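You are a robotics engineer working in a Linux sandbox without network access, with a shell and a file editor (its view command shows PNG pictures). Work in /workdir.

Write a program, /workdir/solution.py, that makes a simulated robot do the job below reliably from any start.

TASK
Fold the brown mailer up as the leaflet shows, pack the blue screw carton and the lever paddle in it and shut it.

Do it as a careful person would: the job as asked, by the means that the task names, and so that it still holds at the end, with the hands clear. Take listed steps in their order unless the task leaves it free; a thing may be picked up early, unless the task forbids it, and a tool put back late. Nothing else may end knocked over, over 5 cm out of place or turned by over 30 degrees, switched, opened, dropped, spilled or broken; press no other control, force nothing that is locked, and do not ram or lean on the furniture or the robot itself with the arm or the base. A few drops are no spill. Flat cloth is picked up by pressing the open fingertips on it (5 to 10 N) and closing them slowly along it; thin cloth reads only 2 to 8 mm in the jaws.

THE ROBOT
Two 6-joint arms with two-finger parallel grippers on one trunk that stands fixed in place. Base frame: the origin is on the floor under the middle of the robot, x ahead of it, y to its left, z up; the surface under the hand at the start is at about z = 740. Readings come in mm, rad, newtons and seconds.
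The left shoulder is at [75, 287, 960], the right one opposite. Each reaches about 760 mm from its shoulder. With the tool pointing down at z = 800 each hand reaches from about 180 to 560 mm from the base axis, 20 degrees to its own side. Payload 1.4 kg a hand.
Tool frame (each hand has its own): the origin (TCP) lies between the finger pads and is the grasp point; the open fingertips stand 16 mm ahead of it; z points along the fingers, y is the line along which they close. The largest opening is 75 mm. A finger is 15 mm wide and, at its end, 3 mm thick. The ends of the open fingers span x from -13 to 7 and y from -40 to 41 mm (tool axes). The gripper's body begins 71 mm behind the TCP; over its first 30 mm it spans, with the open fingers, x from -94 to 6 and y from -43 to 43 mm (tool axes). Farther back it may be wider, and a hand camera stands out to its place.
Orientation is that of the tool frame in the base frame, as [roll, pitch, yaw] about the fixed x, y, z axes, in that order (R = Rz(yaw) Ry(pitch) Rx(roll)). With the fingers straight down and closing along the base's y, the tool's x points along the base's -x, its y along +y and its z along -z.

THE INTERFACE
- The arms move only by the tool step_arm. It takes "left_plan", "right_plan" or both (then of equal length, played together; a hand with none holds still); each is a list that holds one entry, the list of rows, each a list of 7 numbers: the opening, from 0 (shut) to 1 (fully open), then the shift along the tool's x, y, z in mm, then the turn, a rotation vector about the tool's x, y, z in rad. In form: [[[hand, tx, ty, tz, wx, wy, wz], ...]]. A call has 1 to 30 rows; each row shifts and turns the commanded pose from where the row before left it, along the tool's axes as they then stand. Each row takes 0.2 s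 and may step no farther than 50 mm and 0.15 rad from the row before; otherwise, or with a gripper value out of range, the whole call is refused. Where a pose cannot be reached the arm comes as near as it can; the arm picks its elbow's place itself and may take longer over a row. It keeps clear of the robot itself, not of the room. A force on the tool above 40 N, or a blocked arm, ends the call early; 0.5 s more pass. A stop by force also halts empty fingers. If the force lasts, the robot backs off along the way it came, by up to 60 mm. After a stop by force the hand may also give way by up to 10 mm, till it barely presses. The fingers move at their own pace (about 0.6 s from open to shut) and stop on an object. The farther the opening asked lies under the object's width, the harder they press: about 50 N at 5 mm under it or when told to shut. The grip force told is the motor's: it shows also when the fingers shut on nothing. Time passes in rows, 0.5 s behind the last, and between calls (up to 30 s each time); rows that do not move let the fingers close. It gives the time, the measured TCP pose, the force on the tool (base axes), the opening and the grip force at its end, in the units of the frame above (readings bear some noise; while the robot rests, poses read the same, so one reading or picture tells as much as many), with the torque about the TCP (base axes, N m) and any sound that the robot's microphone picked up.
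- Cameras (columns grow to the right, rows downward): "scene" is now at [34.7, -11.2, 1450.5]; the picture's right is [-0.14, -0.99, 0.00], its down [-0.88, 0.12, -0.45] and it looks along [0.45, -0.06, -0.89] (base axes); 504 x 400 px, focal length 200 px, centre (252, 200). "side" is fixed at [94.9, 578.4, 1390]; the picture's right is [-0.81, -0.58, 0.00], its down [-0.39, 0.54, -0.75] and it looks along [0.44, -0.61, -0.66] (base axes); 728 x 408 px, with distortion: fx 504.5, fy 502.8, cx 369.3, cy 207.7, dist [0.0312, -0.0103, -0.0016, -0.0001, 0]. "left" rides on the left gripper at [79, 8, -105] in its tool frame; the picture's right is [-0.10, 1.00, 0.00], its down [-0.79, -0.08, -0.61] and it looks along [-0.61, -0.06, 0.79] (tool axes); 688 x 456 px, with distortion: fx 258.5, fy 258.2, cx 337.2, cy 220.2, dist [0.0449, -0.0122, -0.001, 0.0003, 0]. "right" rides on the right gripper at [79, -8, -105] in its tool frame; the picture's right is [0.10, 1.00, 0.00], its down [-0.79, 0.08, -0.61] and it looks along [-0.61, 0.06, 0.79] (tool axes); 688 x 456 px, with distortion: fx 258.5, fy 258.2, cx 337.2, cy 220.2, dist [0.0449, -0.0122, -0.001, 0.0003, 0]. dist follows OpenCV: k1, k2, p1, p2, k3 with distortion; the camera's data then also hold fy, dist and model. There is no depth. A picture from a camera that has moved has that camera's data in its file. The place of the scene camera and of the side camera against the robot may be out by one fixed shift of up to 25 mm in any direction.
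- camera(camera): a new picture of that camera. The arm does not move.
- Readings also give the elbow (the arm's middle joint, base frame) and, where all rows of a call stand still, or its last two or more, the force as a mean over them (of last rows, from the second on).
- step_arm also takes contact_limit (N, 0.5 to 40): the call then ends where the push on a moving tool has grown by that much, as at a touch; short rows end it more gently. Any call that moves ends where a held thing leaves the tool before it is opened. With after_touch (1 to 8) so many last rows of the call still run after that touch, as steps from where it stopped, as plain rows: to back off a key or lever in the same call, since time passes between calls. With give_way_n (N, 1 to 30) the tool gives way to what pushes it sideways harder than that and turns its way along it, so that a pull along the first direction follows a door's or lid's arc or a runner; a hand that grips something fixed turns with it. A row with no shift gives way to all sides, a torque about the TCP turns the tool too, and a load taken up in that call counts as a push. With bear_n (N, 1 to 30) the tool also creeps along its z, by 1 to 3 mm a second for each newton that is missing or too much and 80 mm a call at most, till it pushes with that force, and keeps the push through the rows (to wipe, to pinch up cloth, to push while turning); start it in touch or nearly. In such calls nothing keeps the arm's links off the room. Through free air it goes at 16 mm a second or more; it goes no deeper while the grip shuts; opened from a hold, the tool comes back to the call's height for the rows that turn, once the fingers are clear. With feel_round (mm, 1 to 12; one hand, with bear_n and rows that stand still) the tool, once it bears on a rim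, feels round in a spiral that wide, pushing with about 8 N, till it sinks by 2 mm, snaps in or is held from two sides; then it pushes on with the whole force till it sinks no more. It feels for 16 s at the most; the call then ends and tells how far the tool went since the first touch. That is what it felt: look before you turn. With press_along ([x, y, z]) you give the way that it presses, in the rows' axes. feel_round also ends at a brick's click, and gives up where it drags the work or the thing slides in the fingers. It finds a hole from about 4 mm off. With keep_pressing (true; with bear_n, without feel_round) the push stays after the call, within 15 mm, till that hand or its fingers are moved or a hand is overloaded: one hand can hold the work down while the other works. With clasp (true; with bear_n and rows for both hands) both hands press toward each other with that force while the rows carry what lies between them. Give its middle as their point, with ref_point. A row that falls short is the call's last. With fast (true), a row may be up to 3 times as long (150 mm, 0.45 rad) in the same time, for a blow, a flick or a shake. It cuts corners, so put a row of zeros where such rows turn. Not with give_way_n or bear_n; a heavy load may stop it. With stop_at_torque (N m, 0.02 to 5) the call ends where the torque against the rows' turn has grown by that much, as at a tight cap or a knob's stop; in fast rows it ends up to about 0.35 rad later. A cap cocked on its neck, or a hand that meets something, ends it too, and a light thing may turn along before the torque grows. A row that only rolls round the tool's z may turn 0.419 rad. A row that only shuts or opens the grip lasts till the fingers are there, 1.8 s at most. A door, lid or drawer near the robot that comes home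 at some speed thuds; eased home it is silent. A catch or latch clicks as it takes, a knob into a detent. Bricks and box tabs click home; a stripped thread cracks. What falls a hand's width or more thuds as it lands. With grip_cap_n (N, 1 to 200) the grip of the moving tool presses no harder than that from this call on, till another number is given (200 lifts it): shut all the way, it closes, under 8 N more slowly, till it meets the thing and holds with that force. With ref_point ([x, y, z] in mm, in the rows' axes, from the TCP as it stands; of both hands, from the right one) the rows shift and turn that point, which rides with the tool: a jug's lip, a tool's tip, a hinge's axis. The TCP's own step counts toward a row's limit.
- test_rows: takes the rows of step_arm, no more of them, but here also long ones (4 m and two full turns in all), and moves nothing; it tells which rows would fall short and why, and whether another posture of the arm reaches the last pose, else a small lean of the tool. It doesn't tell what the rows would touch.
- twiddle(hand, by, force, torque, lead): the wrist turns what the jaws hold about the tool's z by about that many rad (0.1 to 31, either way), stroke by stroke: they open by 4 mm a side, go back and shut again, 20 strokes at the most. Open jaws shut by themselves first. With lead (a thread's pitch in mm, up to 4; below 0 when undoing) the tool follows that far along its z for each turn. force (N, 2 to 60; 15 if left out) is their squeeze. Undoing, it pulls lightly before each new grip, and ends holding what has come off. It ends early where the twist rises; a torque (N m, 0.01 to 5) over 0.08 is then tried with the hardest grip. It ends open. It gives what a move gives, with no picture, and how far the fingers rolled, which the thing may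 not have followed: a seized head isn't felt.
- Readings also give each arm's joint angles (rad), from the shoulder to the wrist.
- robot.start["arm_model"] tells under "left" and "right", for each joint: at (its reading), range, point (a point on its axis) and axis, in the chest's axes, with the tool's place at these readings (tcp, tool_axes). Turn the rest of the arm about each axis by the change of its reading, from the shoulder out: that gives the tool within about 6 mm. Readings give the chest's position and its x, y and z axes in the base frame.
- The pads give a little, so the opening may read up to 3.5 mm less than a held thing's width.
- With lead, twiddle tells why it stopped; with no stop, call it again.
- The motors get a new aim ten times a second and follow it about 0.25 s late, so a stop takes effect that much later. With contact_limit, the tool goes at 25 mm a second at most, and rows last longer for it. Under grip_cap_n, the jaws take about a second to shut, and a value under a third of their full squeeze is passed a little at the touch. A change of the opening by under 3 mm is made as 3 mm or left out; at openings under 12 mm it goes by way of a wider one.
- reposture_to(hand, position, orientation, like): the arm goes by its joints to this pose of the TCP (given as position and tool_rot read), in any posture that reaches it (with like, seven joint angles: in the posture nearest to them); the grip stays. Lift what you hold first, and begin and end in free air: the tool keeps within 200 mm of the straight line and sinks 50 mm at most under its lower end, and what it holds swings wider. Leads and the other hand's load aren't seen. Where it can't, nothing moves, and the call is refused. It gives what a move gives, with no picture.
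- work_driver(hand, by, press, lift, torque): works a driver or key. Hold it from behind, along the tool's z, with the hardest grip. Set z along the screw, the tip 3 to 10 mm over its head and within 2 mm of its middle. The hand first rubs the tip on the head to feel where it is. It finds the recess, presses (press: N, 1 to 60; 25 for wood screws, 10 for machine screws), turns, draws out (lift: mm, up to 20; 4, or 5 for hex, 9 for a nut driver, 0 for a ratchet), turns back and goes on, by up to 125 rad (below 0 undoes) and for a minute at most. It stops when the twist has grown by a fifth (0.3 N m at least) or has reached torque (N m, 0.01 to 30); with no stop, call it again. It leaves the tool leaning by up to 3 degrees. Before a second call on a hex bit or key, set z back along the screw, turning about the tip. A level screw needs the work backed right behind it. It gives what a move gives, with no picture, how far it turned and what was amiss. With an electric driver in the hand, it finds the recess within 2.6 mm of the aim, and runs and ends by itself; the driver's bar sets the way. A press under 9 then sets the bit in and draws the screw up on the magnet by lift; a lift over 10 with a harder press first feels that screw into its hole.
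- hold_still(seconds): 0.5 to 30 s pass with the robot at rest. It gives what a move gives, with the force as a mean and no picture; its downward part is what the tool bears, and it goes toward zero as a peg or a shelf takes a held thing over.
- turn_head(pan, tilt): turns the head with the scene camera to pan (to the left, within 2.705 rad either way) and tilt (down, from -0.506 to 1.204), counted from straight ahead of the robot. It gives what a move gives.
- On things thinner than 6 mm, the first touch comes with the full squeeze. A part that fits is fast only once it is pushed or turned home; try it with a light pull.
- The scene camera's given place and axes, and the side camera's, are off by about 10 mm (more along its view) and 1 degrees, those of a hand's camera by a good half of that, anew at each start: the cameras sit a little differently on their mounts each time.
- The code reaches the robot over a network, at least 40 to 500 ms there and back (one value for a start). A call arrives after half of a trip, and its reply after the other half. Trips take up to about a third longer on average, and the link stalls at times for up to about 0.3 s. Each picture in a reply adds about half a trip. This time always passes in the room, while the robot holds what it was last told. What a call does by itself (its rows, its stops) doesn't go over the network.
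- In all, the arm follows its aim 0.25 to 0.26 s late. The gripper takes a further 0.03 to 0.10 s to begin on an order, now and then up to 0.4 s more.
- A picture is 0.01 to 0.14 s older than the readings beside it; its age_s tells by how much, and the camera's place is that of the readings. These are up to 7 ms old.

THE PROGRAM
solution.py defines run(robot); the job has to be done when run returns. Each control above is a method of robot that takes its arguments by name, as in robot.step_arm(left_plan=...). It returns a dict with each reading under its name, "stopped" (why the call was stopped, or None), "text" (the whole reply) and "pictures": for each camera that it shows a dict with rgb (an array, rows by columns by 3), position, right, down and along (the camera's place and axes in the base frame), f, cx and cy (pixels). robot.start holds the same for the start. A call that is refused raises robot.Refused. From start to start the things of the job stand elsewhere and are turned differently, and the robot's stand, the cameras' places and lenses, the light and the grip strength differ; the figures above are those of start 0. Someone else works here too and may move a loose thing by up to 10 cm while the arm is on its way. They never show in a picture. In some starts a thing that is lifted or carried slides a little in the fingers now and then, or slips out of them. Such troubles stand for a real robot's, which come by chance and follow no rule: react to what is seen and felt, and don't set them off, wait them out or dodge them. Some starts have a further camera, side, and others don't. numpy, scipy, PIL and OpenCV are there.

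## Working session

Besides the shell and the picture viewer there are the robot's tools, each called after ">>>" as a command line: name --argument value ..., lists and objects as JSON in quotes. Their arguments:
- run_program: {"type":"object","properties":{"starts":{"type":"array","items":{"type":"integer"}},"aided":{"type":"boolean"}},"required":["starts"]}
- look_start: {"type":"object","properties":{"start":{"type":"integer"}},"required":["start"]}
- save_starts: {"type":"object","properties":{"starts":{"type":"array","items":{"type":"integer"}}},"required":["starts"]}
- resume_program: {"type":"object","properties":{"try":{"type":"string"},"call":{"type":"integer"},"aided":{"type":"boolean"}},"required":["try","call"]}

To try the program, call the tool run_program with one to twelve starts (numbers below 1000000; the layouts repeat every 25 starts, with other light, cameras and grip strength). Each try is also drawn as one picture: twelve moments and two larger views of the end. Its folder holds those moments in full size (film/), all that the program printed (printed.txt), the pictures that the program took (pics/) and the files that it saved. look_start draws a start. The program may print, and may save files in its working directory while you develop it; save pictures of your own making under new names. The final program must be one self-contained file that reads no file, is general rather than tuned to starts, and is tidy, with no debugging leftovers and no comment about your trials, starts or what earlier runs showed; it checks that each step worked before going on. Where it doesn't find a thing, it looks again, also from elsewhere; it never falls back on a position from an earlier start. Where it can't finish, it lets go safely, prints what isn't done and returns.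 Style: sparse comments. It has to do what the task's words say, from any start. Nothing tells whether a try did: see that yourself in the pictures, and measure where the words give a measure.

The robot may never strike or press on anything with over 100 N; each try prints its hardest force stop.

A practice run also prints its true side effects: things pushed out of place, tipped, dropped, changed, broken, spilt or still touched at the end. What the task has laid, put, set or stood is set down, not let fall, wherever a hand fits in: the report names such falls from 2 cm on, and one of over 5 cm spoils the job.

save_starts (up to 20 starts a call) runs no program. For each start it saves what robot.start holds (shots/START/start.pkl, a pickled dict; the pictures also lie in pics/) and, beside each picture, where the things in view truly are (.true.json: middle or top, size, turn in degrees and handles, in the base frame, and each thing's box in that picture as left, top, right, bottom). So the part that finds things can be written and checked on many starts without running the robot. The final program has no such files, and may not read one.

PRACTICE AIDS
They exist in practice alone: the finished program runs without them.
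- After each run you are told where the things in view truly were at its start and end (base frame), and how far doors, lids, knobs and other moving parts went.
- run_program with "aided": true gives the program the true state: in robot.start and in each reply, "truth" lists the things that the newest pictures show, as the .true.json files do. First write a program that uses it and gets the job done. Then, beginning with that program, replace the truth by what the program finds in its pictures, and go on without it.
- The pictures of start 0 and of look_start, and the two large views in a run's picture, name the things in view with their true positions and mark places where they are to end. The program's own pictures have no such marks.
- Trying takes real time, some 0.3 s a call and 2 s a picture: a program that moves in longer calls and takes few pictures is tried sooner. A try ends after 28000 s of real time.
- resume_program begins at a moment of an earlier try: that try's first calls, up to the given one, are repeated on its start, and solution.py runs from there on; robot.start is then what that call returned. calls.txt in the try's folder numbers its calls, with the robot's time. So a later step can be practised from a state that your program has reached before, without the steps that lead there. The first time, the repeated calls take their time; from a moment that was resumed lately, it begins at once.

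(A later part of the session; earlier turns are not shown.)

```bash
cd /workdir; ls; ls runs | tail -20; wc -l dev/*.py
```

```text
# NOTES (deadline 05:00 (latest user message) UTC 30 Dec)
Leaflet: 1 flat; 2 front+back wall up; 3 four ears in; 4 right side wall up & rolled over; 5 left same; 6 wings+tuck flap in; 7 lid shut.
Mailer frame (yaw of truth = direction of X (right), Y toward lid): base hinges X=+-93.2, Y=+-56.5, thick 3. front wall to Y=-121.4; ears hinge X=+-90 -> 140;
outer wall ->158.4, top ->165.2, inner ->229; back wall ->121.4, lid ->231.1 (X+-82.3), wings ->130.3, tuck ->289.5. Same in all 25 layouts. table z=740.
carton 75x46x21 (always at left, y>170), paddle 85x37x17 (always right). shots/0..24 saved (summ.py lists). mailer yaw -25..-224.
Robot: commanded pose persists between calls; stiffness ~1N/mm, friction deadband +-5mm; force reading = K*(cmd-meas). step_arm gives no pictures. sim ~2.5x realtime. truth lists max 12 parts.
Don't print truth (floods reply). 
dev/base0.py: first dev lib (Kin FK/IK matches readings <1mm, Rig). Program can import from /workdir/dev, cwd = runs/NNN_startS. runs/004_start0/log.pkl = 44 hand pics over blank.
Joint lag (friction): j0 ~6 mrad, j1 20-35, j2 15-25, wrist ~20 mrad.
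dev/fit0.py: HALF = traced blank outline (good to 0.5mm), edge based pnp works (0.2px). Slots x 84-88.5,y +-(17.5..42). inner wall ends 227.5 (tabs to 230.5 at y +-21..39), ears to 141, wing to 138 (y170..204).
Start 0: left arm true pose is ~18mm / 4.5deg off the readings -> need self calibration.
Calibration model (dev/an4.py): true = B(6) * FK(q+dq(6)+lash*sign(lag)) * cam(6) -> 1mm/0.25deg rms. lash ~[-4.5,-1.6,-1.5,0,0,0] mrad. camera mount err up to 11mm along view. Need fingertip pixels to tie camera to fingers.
Each run_program start costs ~1.5k tokens of output. Machine may restart: keep work in files.
'X hand out of reach' in reply ends the call early for both hands -> cmd tracking lost (resync with reposture_to). Lag start1: j0 +-6, j1 +20/-28, j2 +12/-19, j3 +-20, j4 +-20, j5 +-13 mrad (noise 3-4).
kp probably [80,80,80,10,10,10] (very soft wrist: ~0.17 N/mm radial with tool down). No matplotlib.
Finger (tool frame): camera-side edge straight x=+7 from z=16 to -55; tip x -4..7; other edge 45deg to (-48,-27) then to (-92,-42). thickness 3 at tip, ~10 at 25mm back, ~26 at z=-45. roll axis at x=-44, wrist cylinder r~25 z -85..-200; camera cube 20mm at (79,8,-105) on a rod.
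chk.sh
dev
dry.py
geo.py
last.sh
pics
runs
shots
solution.py
start0
summ.py
v
026_start8
027_start8
028_start8
029_start8
030_start8
031_start8
032_start8
033_start8
034_start8
035_start8
036_start8
037_start8
038_start8
039_start8
040_start8
041_start8
042_start8
043_start8
044_start8
045_start8
   14 dev/an1.py
   15 dev/an10.py
    9 dev/an2.py
   16 dev/an3.py
   28 dev/an4.py
   21 dev/an5.py
   11 dev/an6.py
   23 dev/an7.py
    9 dev/an8.py
   27 dev/an9.py
   76 dev/base0.py
   16 dev/cam0.py
   42 dev/coll.py
   14 dev/coll0.py
   41 dev/coll1.py
   14 dev/coll2.py
   27 dev/expA.py
   55 dev/fit0.py
  110 dev/harness.py
  390 dev/p1_core.py
  217 dev/p2_see.py
  272 dev/p3_job.py
   38 dev/plan.py
   14 dev/reach.py
   17 dev/reach2.py
   19 dev/reach3.py
   28 dev/reach4.py
   16 dev/reach5.py
   16 dev/t1.py
 1595 total
```

```bash
cd /workdir; cat dev/p1_core.py
```

```text
"""Folds the roll-end mailer, packs the screw carton and the lever paddle, and shuts the lid."""
import cv2
import numpy as np
from scipy.optimize import least_squares
from scipy.spatial.transform import Rotation

TABLE = 740.0
CARD = 3.0
JOINTS = [0, 1, 3, 4, 5, 6]
STIFFNESS = np.array([80, 80, 80, 10, 10, 10.0])
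TIP = np.array([1.5, 0, 16.0])
BENT_ELBOW = 0.9  # with a straighter elbow the joints' friction reads as a large force
UP = np.array([0, 0, 1.0])


class Failed(Exception):
    pass


# ---------------------------------------------------------------- geometry

def turn(v):
    return Rotation.from_rotvec(v).as_matrix()


def turn_of(R):
    return Rotation.from_matrix(R).as_rotvec()


def about(axis, degrees):
    return turn(np.radians(degrees) * np.asarray(axis, float))


def pose(p=(0, 0, 0), R=None):
    T = np.eye(4)
    T[:3, 3] = p
    if R is not None:
        T[:3, :3] = R
    return T


def inv(T):
    return pose(-T[:3, :3].T @ T[:3, 3], T[:3, :3].T)


def apply(T, P):
    return np.asarray(P, float) @ T[:3, :3].T + T[:3, 3]


def nudge(x):
    return pose(x[:3], turn(np.asarray(x[3:6]) / 1000))


def flat(x, y, yaw):
    return pose([x, y, TABLE], about(UP, yaw))


def yaw_of(T):
    return np.degrees(np.arctan2(T[1, 0], T[0, 0]))


def wrap(degrees):
    return (degrees + 180) % 360 - 180


def facing(heading=0, pitch=0, roll=0):
    """Fingers down, camera looking along heading; pitch swings them that way, roll to its left."""
    return about(UP, heading) @ about([1, 0, 0], roll) @ about([0, -1, 0], pitch) @ np.diag([-1.0, 1, -1])


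def raised(T, dz):
    return pose(T[:3, 3] + dz * UP, T[:3, :3])


def between(A, B, t):
    R = A[:3, :3] @ turn(turn_of(A[:3, :3].T @ B[:3, :3]) * t)
    return pose(A[:3, 3] + (B[:3, 3] - A[:3, 3]) * t, R)


def gap(A, B):
    return np.linalg.norm(A[:3, 3] - B[:3, 3]), np.linalg.norm(turn_of(A[:3, :3].T @ B[:3, :3]))


def unit(v):
    v = np.asarray(v, float)
    return v / (np.linalg.norm(v, axis=-1, keepdims=True) + 1e-9)


# ---------------------------------------------------------------- arms

class Arm:
    """One arm: its kinematics, its calibration and its joint friction."""

    SPREAD = np.array([10, 10, 8, 15, 15, 15, 20, 30, 30, 45, 35, 25, 5, 5, 8, 12, 12, 12, 2, 1.5, 1.5])
    PRIOR = np.r_[np.zeros(18), 4, 1.5, 1.5]

    def __init__(self, name, start):
        self.name, self.side = name, 1 if name == "left" else -1
        model = start["arm_model"][name]
        chest = pose(start["chest position"], np.array(start["chest axes"]).T)
        self.zero = np.array(model["at"])[JOINTS]
        self.range = np.array(model["range"])[JOINTS]
        self.points = apply(chest, np.array(model["point"])[JOINTS])
        self.axes = unit(np.array(model["axis"])[JOINTS] @ chest[:3, :3].T)
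        self.home = chest @ pose(model["tcp"], Rotation.from_matrix(np.array(model["tool_axes"]).T).as_matrix())
        self.mount = inv(self.home) @ Picture(start["pictures"][name]).place
        self.cal = self.PRIOR.copy()
        self.q, self.aim = self.zero.copy(), self.zero.copy()
        self.sent = self.home.copy()
        self.drag = {1: np.array([6, 21, 12, 19, 19, 15.0]) / 1000, -1: np.array([-6, -26, -19, -19, -19, -15.0]) / 1000}
        self.grip = 1.0
        self.opening = 75.0
        self.goal = self.tip()

    def chain(self, q):
        T, axes, points = np.eye(4), [], []
        for R, p, a in zip(turn(self.axes * (q - self.zero)[:, None]), self.points, self.axes):
            axes.append(T[:3, :3] @ a)
            points.append(T[:3, :3] @ p + T[:3, 3])
            T = T @ pose(p - R @ p, R)
        return T @ self.home, np.array(axes), np.array(points)

    def jacobian(self, q, point=(0, 0, 0)):
        T, axes, points = self.chain(q)
        T = T @ pose(point)
        return T, np.vstack([np.cross(axes, T[:3, 3] - points).T, axes.T])

    def footing(self, cal):
        centre = pose([400, 0, 800])
        return centre @ nudge(cal[:6]) @ inv(centre)

    def lag(self):
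        return self.aim - self.q

    def links(self, q=None, lag=None, cal=None):
        """Joint angles of the links: the readings, less the gears' play, plus the offsets."""
        q, lag = self.q if q is None else q, self.lag() if lag is None else lag
        cal = self.cal if cal is None else cal
        return q + (cal[6:12] - np.r_[cal[18:21], 0, 0, 0] * np.tanh(lag / 0.005)) / 1000

    def tool(self, q=None, lag=None, cal=None):
        cal = self.cal if cal is None else cal
        return self.footing(cal) @ self.chain(self.links(q, lag, cal))[0]

    def tip(self):
        return self.tool() @ pose(TIP)

    def camera(self, q=None, lag=None, cal=None):
        cal = self.cal if cal is None else cal
        return self.tool(q, lag, cal) @ self.mount @ nudge(cal[12:18])

    def solve(self, T, q):
        """Link angles that put the fingertips at T, and how far they miss."""
        T = inv(self.footing(self.cal)) @ T
        limits = self.range + self.cal[6:12, None] / 1000 + [0.05, -0.05]
        limits[2, 0] = BENT_ELBOW
        weight = np.array([1, 1, 1, 200, 200, 200.0])
        for _ in range(50):
            F, J = self.jacobian(q, TIP)
            error = np.r_[T[:3, 3] - F[:3, 3], turn_of(T[:3, :3] @ F[:3, :3].T)] * weight
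            if np.linalg.norm(error) < 0.05:
                break
            J = J * weight[:, None]
            step = np.linalg.solve(J.T @ J + 25 * np.eye(6), J.T @ error)
            q = np.clip(q + step * min(1, 0.4 / np.abs(step).max()), limits[:, 0], limits[:, 1])
        return q, np.linalg.norm(error)

    def reaches(self, T):
        return self.solve(T, self.links())[1] < 1

    def bearing(self, spot):
        d = np.asarray(spot)[:2] - self.points[0, :2]
        return np.degrees(np.arctan2(d[1], d[0]))

    def leaning(self, spot, heading, lean=0, sway=0, room=0):
        """A pose with the fingers leant away from the shoulder, and further if the reach needs it."""
        out = about(UP, self.bearing(spot))
        for extra in range(0, 70, 3):
            T = pose(spot, out @ about([1, 0, 0], sway) @ about([0, -1, 0], lean + extra) @ out.T @ facing(heading))
            if self.reaches(T) and self.reaches(raised(T, room)):
                return T
        raise Failed(f"the {self.name} hand cannot reach {np.round(spot)}")

    def eased(self, T):
        """T, tipped away from the shoulder as far as the reach needs."""
        axis = about(UP, self.bearing(T[:3, 3])) @ [0, -1, 0]
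        for extra in range(0, 70, 3):
            P = pose(T[:3, 3], about(axis, extra) @ T[:3, :3])
            if self.reaches(raised(P, 10)):
                return P
        raise Failed(f"the {self.name} hand cannot reach {np.round(T[:3, 3])}")

    def above(self, T, height):
        return self.eased(raised(T, TABLE + height - T[2, 3]))

    def load(self, q):
        T, J = self.jacobian(q, [-44, 0, -130])
        return np.array([1, 0.35 + 0.65 * abs(J[2, 1]) / 380, 1, 1, 1, 1])

    def strength(self, T, most=30):
        """How hard the soft joints can press down at T before the arm counts as blocked."""
        q = self.solve(T, self.links())[0]
        J = self.jacobian(q, TIP)[1]
        give = J[:3] @ (J[2] / 1000 / STIFFNESS)
        return min(most, 100 / np.linalg.norm(give))

    def aims(self, path, pushes):
        """Motor aims along a path of fingertip poses, leading each joint by its friction."""
        q = self.links()
        extreme, way, out = q.copy(), np.zeros(6), []
        slack = np.array([1.2, 1.5, 1.5, 3, 4, 6]) / 1000
        play = np.r_[self.cal[18:21], 0, 0, 0] / 1000
        for T, push in zip(path, pushes):
            q, miss = self.solve(T, q)
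            if miss > 12:
                raise Failed(f"the {self.name} hand cannot reach {np.round(T[:3, 3])}")
            moved = q - extreme
            way = np.where(np.abs(moved) > slack, np.sign(moved), way)
            extreme = np.where(moved * way > 0, q, extreme)
            ahead, behind = self.drag[1] * self.load(q) + play, self.drag[-1] * self.load(q) - play
            lead = np.where(way > 0, ahead, np.where(way < 0, behind, np.clip(self.lag(), 0.6 * behind, 0.6 * ahead)))
            if push is not None:
                lead = lead + self.jacobian(q, TIP)[1][:len(push)].T @ push / 1000 / STIFFNESS
            out.append(np.clip(q - self.cal[6:12] / 1000 + lead, self.range[:, 0] + 0.004, self.range[:, 1] - 0.004))
        self.way = way
        return out

    def learn(self, before):
        """Updates the friction from a move through free air."""
        lag = self.lag() / self.load(self.q)
        for j in range(6):
            way = int(self.way[j])
            if way and (self.q[j] - before[j]) * way > 0.004 and 0.3 < lag[j] / self.drag[way][j] < 2.2:
                self.drag[way][j] += 0.3 * (lag[j] - self.drag[way][j])


class Rig:
    """Both arms and the cameras."""

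    def __init__(self, robot):
        self.robot = robot
        self.left, self.right = Arm("left", robot.start), Arm("right", robot.start)
        self.arms = (self.left, self.right)
        self.sounds = []

    def take(self, reply):
        for arm in self.arms:
            arm.q = np.array(reply[arm.name + "_joint angles"])[JOINTS]
            arm.opening = reply[arm.name + "_opening"]
        self.sounds += [line for line in reply["text"].splitlines() if "sound" in line or "heard" in line]
        return reply

    def send(self, aims, grips=None, **options):
        """Plays motor aims, one per row, for one or both arms."""
        grips = grips or {}
        rows, last = {arm: [] for arm in aims}, {arm: arm.sent for arm in aims}
        for i in range(max(map(len, aims.values()))):
            new = {arm: arm.chain(q[min(i, len(q) - 1)])[0] for arm, q in aims.items()}
            parts = 1 + max(int(max(d / 49, a / 0.147)) for d, a in (gap(last[arm], new[arm]) for arm in aims))
            for arm in aims:
                if arm in grips:
                    arm.grip = grips[arm][min(i, len(grips[arm]) - 1)]
                steps = [between(last[arm], new[arm], k / parts) for k in range(parts + 1)]
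                for A, B in zip(steps, steps[1:]):
                    D = inv(A) @ B
                    rows[arm].append([float(v) for v in np.r_[arm.grip, D[:3, 3], turn_of(D[:3, :3])]])
            last = new
        for k in range(0, len(next(iter(rows.values()))), 30):
            reply = self.take(self.robot.step_arm(**{arm.name + "_plan": [r[k:k + 30]] for arm, r in rows.items()}, **options))
            trouble = reply["stopped"] or next((key for key in reply if "reach" in key or "short" in key), None)
            if trouble:
                self.resync(aims)
                raise Failed(f"a move was cut short: {trouble} {reply.get(trouble, '')}")
        for arm, q in aims.items():
            arm.sent, arm.aim = last[arm], q[-1]

    def resync(self, arms):
        for arm in arms:
            arm.aim, arm.sent = arm.q.copy(), arm.chain(arm.q)[0]
            arm.goal = arm.tip()

    def follow(self, paths, push=None, grips=None, free=False, rest=1, **options):
        """Takes the fingertips along paths (a pose per row), pushing with the given forces."""
        aims, before = {}, {}
        for arm, path in paths.items():
            force = (push or {}).get(arm)
            forces = [None] * len(path) if force is None else np.broadcast_to(force, (len(path), np.shape(force)[-1]))
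            aims[arm] = arm.aims(path, forces)
            aims[arm] += aims[arm][-1:] * rest
            before[arm], arm.goal = arm.q, path[-1]
        self.send(aims, grips, **options)
        if free:
            for arm in paths:
                arm.learn(before[arm])

    def line(self, start, poses, step):
        path = []
        for B in poses:
            distance, angle = gap(start, B)
            count = max(1, int(np.ceil(max(distance / step, angle / min(0.13, step / 100)))))
            path += [between(start, B, (i + 1) / count) for i in range(count)]
            start = B
        return path

    def move(self, goals, step=40, free=True, exact=0, **options):
        """Straight lines through one or more poses for each arm; exact is a tolerance in mm."""
        paths = {arm: self.line(arm.goal, T if isinstance(T, list) else [T], step) for arm, T in goals.items()}
        self.follow(paths, free=free, **options)
        for _ in range(3 if exact else 0):
            off = {arm: [arm.goal] for arm in goals if gap(arm.tip(), arm.goal)[0] > exact}
            if not off:
                break
            self.trim(off)

    def travel(self, goals, **options):
        """Goes by the joints, rising on the way where the fingertips would dip."""
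        paths = {}
        for arm, poses in goals.items():
            paths[arm], start = [], arm.goal
            a = arm.solve(start, arm.links())[0]
            for end in poses if isinstance(poses, list) else [poses]:
                b = arm.solve(end, a)[0]
                distance, angle = gap(start, end)
                count = 1 + int(max(distance / 40, angle / 0.125))
                for t in np.arange(1, count) / count:
                    T = arm.footing(arm.cal) @ arm.chain(a + (b - a) * t)[0] @ pose(TIP)
                    lifted = raised(T, max(0, min(start[2, 3], end[2, 3]) - T[2, 3]))
                    paths[arm].append(lifted if arm.solve(lifted, a + (b - a) * t)[1] < 5 else T)
                paths[arm].append(end)
                a, start = b, end
        self.follow(paths, free=True, **options)

    def trim(self, arms):
        aims = {}
        for arm in arms:
            miss = arm.solve(arm.goal, arm.links())[0] - arm.links()
            fresh = arm.aims([arm.goal], [None])[0]
            onward = (miss * arm.lag() > 0) & (np.abs(arm.lag()) > 0.5 * np.abs(fresh - arm.q - miss))
            aims[arm] = [np.where(onward, arm.aim + miss, fresh)] * 2
        self.send(aims)

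    def jaws(self, grips, **options):
        self.send({arm: [arm.aim] * 2 for arm in grips}, {arm: [g] for arm, g in grips.items()}, **options)

    def look(self, arm=None):
        name = arm.name if arm else "scene"
        picture = Picture(self.robot.camera(camera=name)["pictures"][name])
        if arm:
            T, J = arm.jacobian(arm.q)
            now = picture.place @ inv(arm.mount)
            arm.q = arm.q + np.linalg.solve(J, np.r_[now[:3, 3] - T[:3, 3], turn_of(now[:3, :3] @ T[:3, :3].T)])
            picture.arm, picture.q, picture.lag, picture.place = arm, arm.q.copy(), arm.lag(), arm.camera()
        return picture


# ---------------------------------------------------------------- pictures

class Picture:
    def __init__(self, data):
        self.rgb = np.asarray(data["rgb"])
        self.focal = np.array([data["f"], data.get("fy", data["f"])])
        self.centre = np.array([data["cx"], data["cy"]])
        self.dist = np.array(data.get("dist", [0] * 5), float)
        axes = Rotation.from_matrix(np.array([data["right"], data["down"], data["along"]]).T).as_matrix()
        self.place = pose(data["position"], axes)
        self.arm = None

    def project(self, P, place=None):
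        T = self.place if place is None else place
        c = (np.asarray(P, float) - T[:3, 3]) @ T[:3, :3]
        x, y = (c[..., i] / np.maximum(c[..., 2], 1e-2) for i in (0, 1))
        k1, k2, p1, p2, _ = self.dist
        r = np.minimum(x * x + y * y, 3.2)
        k = 1 + k1 * r + k2 * r * r
        xy = np.stack([x * k + 2 * p1 * x * y + p2 * (r + 2 * x * x), y * k + p1 * (r + 2 * y * y) + 2 * p2 * x * y], -1)
        return self.centre + self.focal * xy

    def sample(self, image, uv, outside=np.nan):
        uv = np.clip(uv, -1e4, 1e4).astype(np.float32)
        return cv2.remap(image, uv[..., 0], uv[..., 1], cv2.INTER_LINEAR, borderValue=(outside,) * 3)

    def channels(self):
        """Brightness, red over blue, and that ratio relative to the card's own."""
        if not hasattr(self, "cache"):
            rgb = cv2.GaussianBlur(self.rgb.astype(np.float32), (0, 0), 0.7)
            light, red = rgb.mean(2) + 8, rgb[..., 0] - rgb[..., 2]
            warmth = red / light
            warm = warmth[(warmth > 0.3) & (light > 45)]
            self.cache = light, red, warmth - (np.median(warm) if warm.size > 300 else 0.55)
        return self.cache
```

```bash
cd /workdir; cat dev/p3_job.py; cat solution.py
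```

```text
# ---------------------------------------------------------------- the job

class Job(Rig):
    def __init__(self, robot):
        super().__init__(robot)
        self.views, self.blanks, self.tips = [], [], {}
        self.box = None

    def at(self, x, y, z, heading=0, pitch=0, roll=0):
        """A fingertip pose in the box's frame; heading counts from the direction of the lid."""
        return self.box @ pose([x, y, z], facing(90 + heading, pitch, roll))

    def where(self, arm):
        return apply(inv(self.box), arm.tip()[:3, 3])

    def parked(self, arm):
        return pose([290, arm.side * 420, 950], facing(arm.side * 10))

    def park(self, *arms):
        self.travel({arm: [raised(arm.goal, max(0, 900 - arm.goal[2, 3])), self.parked(arm)] for arm in arms or self.arms})

    def find_blank(self):
        self.park()
        for pan, tilt in ((0, 1.1), (0.25, 1.0), (-0.25, 1.0)):
            self.take(self.robot.turn_head(pan=pan, tilt=tilt))
            self.scene = self.look()
            blank = search_blank(self.scene)
            if blank is not None:
                self.box = fit_blank([self.scene], blank, outline(), (4, 3, 2))[0]
                return
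        raise Failed("the flat mailer is not in sight")

    def viewpoint(self, arm, target, height, swing, lean, sway):
        """A pose from which the hand's camera sees the target above its own fingers."""
        spot = target + height * UP
        for _ in range(4):
            T = arm.leaning(spot, arm.bearing(spot) + arm.side * swing, lean, arm.side * sway)
            camera = T @ pose(-TIP) @ arm.mount
            ray = camera[:3, :3] @ [0, -0.3, 1]
            spot = spot + 0.8 * (target - camera[:3, 3] - ray * (target[2] - camera[2, 3]) / ray[2])
            spot[0] = max(spot[0], 260)
        return T

    def survey(self, stations):
        """Both hands look at the flat blank from several sides; this calibrates them."""
        model, index = outline(), len(self.blanks)
        self.blanks.append(self.box)
        middle = apply(self.box, [0, 50, 0])
        for arm in self.arms:
            pictures = []
            for dx, dy, *station in stations:
                T = self.viewpoint(arm, middle + [dx, arm.side * dy, 0], *station)
                self.travel({arm: T})
                pictures.append(self.look(arm))
                fit = fit_camera(pictures[-1], inv(self.box) @ pictures[-1].place, model)
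                if fit:
                    self.views.append((pictures[-1], *fit, index))
            if arm not in self.tips:
                self.tips[arm] = fingertip_pixels(pictures)
            self.park(arm)
        self.blanks, misfit = calibrate(self.arms, self.views, self.tips, self.blanks)
        self.box = self.blanks[-1]
        note("calibration", np.round(misfit, 1), *(np.round(a.cal, 1) for a in self.arms))
        for arm in self.arms:
            arm.goal = arm.tip()


STATIONS = [(-60, 110, 150, 0, 0, 0), (-40, 60, 110, 50, 5, -20), (0, 30, 130, 95, 10, 10), (0, -40, 70, 30, 25, 15),
            (-70, 0, 100, -20, -10, -10), (-30, 30, 140, -60, 10, 15), (20, 90, 90, -95, 20, -10), (-40, 120, 60, -20, 30, 0),
            (-90, 20, 60, -50, 5, 15)]


def down(force):
    return np.array([0, 0, -float(force), 0, 0, 0])


class Fork:
    """Poses of a hand whose jaws open across a crease: u runs along the flat flap, z out of the card."""

    def __init__(self, arm, frame, way=None, pitch=0):
        self.frame, self.pitch = frame, pitch
        self.floor = CARD / 2 + 5.5 * abs(np.sin(np.radians(pitch)))
        self.way = way or (1 if wrap(yaw_of(frame) - arm.bearing(frame[:3, 3])) < 0 else -1)
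        self.force = arm.strength(self(0, 0, 0, 70), 28)

    def __call__(self, u, z, lean=0, width=0):
        """The inner fingertip at (u, z), or the outer one if width is negative; lean points the fingers outward."""
        a = np.radians(lean)
        spot = [u + width / 2 * np.cos(a), 0, z + width / 2 * np.sin(a)]
        return self.frame @ pose(spot, facing(90 * self.way, self.pitch, -self.way * lean))

    def polar(self, angle, radius, lean=0, width=0, under=0):
        a = np.radians(angle)
        return self(radius * np.cos(a) + under * np.sin(a), radius * np.sin(a) - under * np.cos(a), lean, width)

    def weight(self, T, downward, inward, offset):
        """A push, in shares of the full one, that acts that far toward the inner finger."""
        force = -self.force * (downward * UP + inward * self.frame[:3, 0])
        return np.r_[force, np.cross(T[:3, 1] * self.way * offset, force)]


class Folder(Job):
    angles = {}

    def hinge(self, name, along=0):
        return self.box @ folded(self.angles)[PANELS[name][0]] @ CREASES[name][0] @ pose([0, along, 0])

    def approach(self, goals, height=70, **options):
        """Travels to well above the poses and comes down to just over them."""
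        self.travel({arm: raised(T, height) for arm, T in goals.items()}, **options)
        self.move({arm: raised(T, 7) for arm, T in goals.items()}, step=18, free=False)

    def land(self, goals, force, **options):
        self.follow({arm: [raised(T, z) for z in (4, 1.5, 0, 0)] for arm, T in goals.items()},
                    push={arm: [down(f * force) for f in (0, 0.2, 0.6, 1)] for arm in goals}, **options)

    def rise(self, *arms, height=70):
        self.follow({arm: [raised(arm.tip(), z) for z in (0, 4, 15, 40, height)] for arm in arms})

    def plant(self, arm, fork, u):
        """Stands the open fingers astride a flap with the weight on the inner one, just behind the crease."""
        T = fork(u, fork.floor, -2.3, 75)
        self.move({arm: raised(T, 6)}, step=12, free=False, grips={arm: [1]}, grip_cap_n=200, exact=1.5)
        dbg('hover', arm, fork.frame)
        self.follow({arm: [raised(T, h) for h in (3, 0, 0)]}, push={arm: [fork.weight(T, f, 0, 0) for f in (0.05, 0.25, 0.55)]})
        dbg('landed', arm, fork.frame)
        for _ in range(2):
            self.follow({arm: [arm.tip()]}, push={arm: fork.weight(T, 1, 0.1, 22)})
            dbg('loaded', arm, fork.frame)
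        return Fork(arm, arm.tip() @ inv(T) @ fork.frame @ pose([u, 0, 0]), fork.way, fork.pitch)

    def squeeze(self, arm, fork, width):
        T = fork(0, fork.floor, -2.5, width)
        self.follow({arm: [T]}, push={arm: fork.weight(T, 1, 0.14, 0.3 * width)}, grips={arm: [0]}, grip_cap_n=0.44 * fork.force, rest=3)
        dbg('squeezed', arm, fork.frame)

    def stroke(self, arm, fork, top):
        """Tips a squeezed flap up by rolling the hand over the inner finger, lets go and rolls back."""
        held = arm.opening
        path = [fork(0, fork.floor, a, held) for a in [0, 4, 9, *np.linspace(15, top, 2 + int((top - 15) / 7))]]
        self.follow({arm: path}, push={arm: [fork.weight(T, 1, 0.16, held / 2) for T in path]})
        dbg('stroke', arm, fork.frame, (arm.name,))
        if arm.opening < 8 and held < 60:
            return
        widths = np.r_[np.linspace(arm.opening, 75, 2 + int((75 - arm.opening) / 20))[1:], 75]
        path = [fork(0, fork.floor, top, w) for w in widths] + [fork(0, fork.floor, a, 75) for a in np.linspace(top, -2.3, 2 + int(top / 7))[1:]]
        self.follow({arm: path}, push={arm: [fork.weight(T, 0.85, 0, 30) for T in path]}, grips={arm: widths / 75}, grip_cap_n=200)
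        dbg('back', arm, fork.frame, (arm.name,))

    def pinch_up(self, arm, fork):
        """Goes on shutting the jaws, so that the flap's edge climbs the outer finger till the flap stands."""
        for _ in range(8):
            before = arm.opening
            if before < 7:
                return True
            widths = np.maximum(arm.opening - np.array([4, 8, 12]), CARD)
            path = [fork(0, fork.floor, 0, w) for w in widths]
            self.follow({arm: path}, push={arm: [fork.weight(T, min(1, 0.5 + w / 75), 0.08, w / 2) for T, w in zip(path, widths)]}, rest=0)
            dbg('pinching', arm, fork.frame)
            if arm.opening > before - 2:
                return False

    def carry(self, arm, fork, goal):
        """Slides the mailer to goal by the standing wall in the jaws."""
        grip = inv(self.box) @ fork(-CARD / 2, 4, 0, CARD)
        distance, angle = gap(self.box, goal)
        count = 2 + int(max(distance / 20, angle / 0.09))
        self.follow({arm: [raised(between(self.box, goal, k / count) @ grip, 5) for k in range(count + 1)] + [goal @ grip]}, rest=2)
        B = arm.tip() @ inv(grip)
        self.box = flat(B[0, 3], B[1, 3], yaw_of(B))
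        self.jaws({arm: 0.8}, grip_cap_n=200)
        self.rise(arm, height=100)

    def slant(self, spot, azimuth=0, lean=0, heading=0):
        """A fingertip pose in the box's frame, the fingers leant toward azimuth; both angles count left from the lid's way."""
        toward = about(UP, 90 + azimuth)
        return self.box @ pose(spot, toward @ about([0, -1, 0], lean) @ toward.T @ facing(90 + heading))

    def hold(self, arm, T):
        """Pins the card to the table with the shut fingers."""
        force = arm.strength(T)
        note('hold', force)
        self.approach({arm: T}, grips={arm: [0]}, grip_cap_n=200)
        self.follow({arm: [raised(T, h) for h in (4, 1, 0, 0)]}, push={arm: [down(f) for f in (0, 3, 8, 14)]})
        for _ in range(2):
            self.follow({arm: [arm.tip()]}, push={arm: down(force)})

    def release(self, arm, height=60):
        self.follow({arm: [raised(arm.tip(), z) for z in (0, 6, 16, 35, height)]}, push={arm: [down(f) for f in (8, 0, 0, 0, 0)]})

    def fork(self, arm, frame, top, way=None):
        """The most upright way for this hand to work across a crease, or None."""
        for pitch in (0, 6, -6, 12, -12, 18, -18, 24, -24, 30, -30, 35):
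            fork = Fork(arm, frame, way, pitch)
            poses = [raised(fork(-5, 3, 0, 75), 70), fork(-10, 3, 0, 0), fork(5, 3, top + 4, 75), fork(-10, 3, top + 4, 60)]
            if all(arm.reaches(T) for T in poses):
                return fork

    def lift(self, arm, fork, length, tops):
        u = max(-8, length - 70)
        self.approach({arm: fork(u, fork.floor, -2.3, 75)}, grips={arm: [1]})
        note('lift', fork.pitch, fork.force)
        fork = self.plant(arm, fork, u)
        for top in tops:
            self.squeeze(arm, fork, length - u - 2)
            if DRY[0]: arm.opening = 64
            self.stroke(arm, fork, top)
        return fork

    def sweep(self, arm, crease, stations, orient, stiffness, step=14, rest=1):
        """Pushes a flap round its crease; a station is (place along the crease, angle, radius).

        orient is the hand's orientation, or one for each station.
        """
        turns = [pose(R=R) for R in np.broadcast_to(orient, (len(stations), 3, 3))]
        path, pushes = [], []
        for a, b, A, B in zip(stations, stations[1:], turns, turns[1:]):
            length = max(abs(b[0] - a[0]), np.radians(abs(b[1] - a[1])) * b[2], abs(b[2] - a[2]))
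            count = 1 + int(max(length / step, gap(A, B)[1] / 0.12))
            rub = 0.3 * np.clip((b[2] - a[2]) / 10, -1, 1)
            for t in np.arange(1, count + 1) / count:
                along, angle, radius = np.add(a, t * np.subtract(b, a))
                c, s = np.cos(np.radians(angle)), np.sin(np.radians(angle))
                path.append(pose(apply(crease, [radius * c, along, radius * s]), between(A, B, t)[:3, :3]))
                force = stiffness * np.clip(10 + angle, 0, 29 + 0.4 * angle) / radius * (b[1] > a[1])
                pushes.append(crease[:3, :3] @ [-s + rub * c, 0, c + rub * s] * force)
        self.follow({arm: path}, push={arm: pushes}, rest=rest)

    def polar(self, arm, crease):
        x, _, z = apply(inv(crease), arm.tip()[:3, 3])
        return np.degrees(np.arctan2(z, x)) % 360, np.hypot(x, z)

    def flatten(self, arm, crease, goal=163):
        """Bears down on a wall that leans over the floor, so that it springs back no further than upright."""
        for share in (0.7, 1, 1, 1, 1):
            angle = np.radians(self.polar(arm, crease)[0])
            way = crease[:3, :3] @ [-np.sin(angle), 0, np.cos(angle)]
            self.follow({arm: [arm.tip()]}, push={arm: share * arm.strength(arm.tip(), 26) * way}, rest=2)
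            dbg(f'flatten {np.round(self.polar(arm, crease))}', arm, crease)
            if self.polar(arm, crease)[0] > goal:
                break

    def fold_ear(self, arm, s, f):
        """Swings an ear flat against its wall; s is 1 on the right and f is 1 at the back."""
        x, z = np.array([s, 0, 0]), np.array([0, -f, 0])
        crease = self.box @ pose([s * 90, f * HALF_DEPTH, 12], np.c_[x, np.cross(z, x), z])
        heading, stations = EAR_PATHS[f]
        poses = [arm.eased(pose(apply(crease, about([0, -1, 0], angle) @ [radius, 0, 0]),
                                self.slant([0, 0, 0], s * azimuth, lean, s * heading)[:3, :3]))
                 for angle, radius, azimuth, lean in stations]
        turns = [T[:3, :3] for T in poses]
        stations = [(0, angle, radius) for angle, radius, *_ in stations]
        outside = pose(poses[0][:3, 3] + self.box[:3, :3] @ [s * 60, 0, 0], turns[0])
        self.travel({arm: arm.above(outside, 85)}, grips={arm: [0]})
        self.move({arm: [arm.above(outside, 35), poses[0]]}, step=20)
        dbg('start', arm, crease, (arm.name,))
        self.sweep(arm, crease, stations[:5], turns[:5], 0.9, step=10)
        dbg('half', arm, crease, ('scene',))
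        self.sweep(arm, crease, stations[4:], turns[4:], 0.9, step=8, rest=2)
        dbg('end', arm, crease, ('scene', arm.name))
        self.sweep(arm, crease, stations[:2:-1], turns[:2:-1], 0, step=20)
        self.move({arm: arm.goal @ pose([0, 0, -70])}, step=30)
        dbg('back', arm, crease, ('scene',))


# The hand's heading, then the fingertip's angle and radius with the azimuth and lean of the fingers.
EAR_PATHS = {
    1: (0, [(-68, 50, 108, 44), (-48, 36, 108, 44), (-12, 30, 103, 45), (32, 28, 78, 45), (76, 28, 48, 45), (118, 29, 30, 43), (156, 31, 18, 41)]),
    -1: (60, [(-75, 48, 48, 36), (-45, 35, 48, 36), (-12, 30, 50, 40), (32, 28, 60, 45), (76, 28, 75, 44), (118, 29, 92, 36), (156, 31, 120, 27)]),
}
import sys; sys.path.insert(0,'/workdir/dev')
from harness import *
m=load(); globals().update({k:v for k,v in m.__dict__.items() if k[0]!='_'})
@guard
def run(robot):
    j=begin(robot,m,('041_start8','P2')); L,R=j.left,j.right
    j.hold(L,j.slant([-35,-22,4],-65,22,0)); dbg('held',L,None)
    j.fold_ear(R,1,1); j.fold_ear(R,1,-1)
    mark(j,'right')
    j.release(L,110); j.park(L)
    H=j.slant([35,-22,4],65,22,0)
    j.travel({R:[raised(R.goal,50),raised(H,110)]})
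    j.hold(R,H); dbg('held',R,None)
    j.fold_ear(L,-1,1); j.fold_ear(L,-1,-1)
    mark(j,'ears')
```

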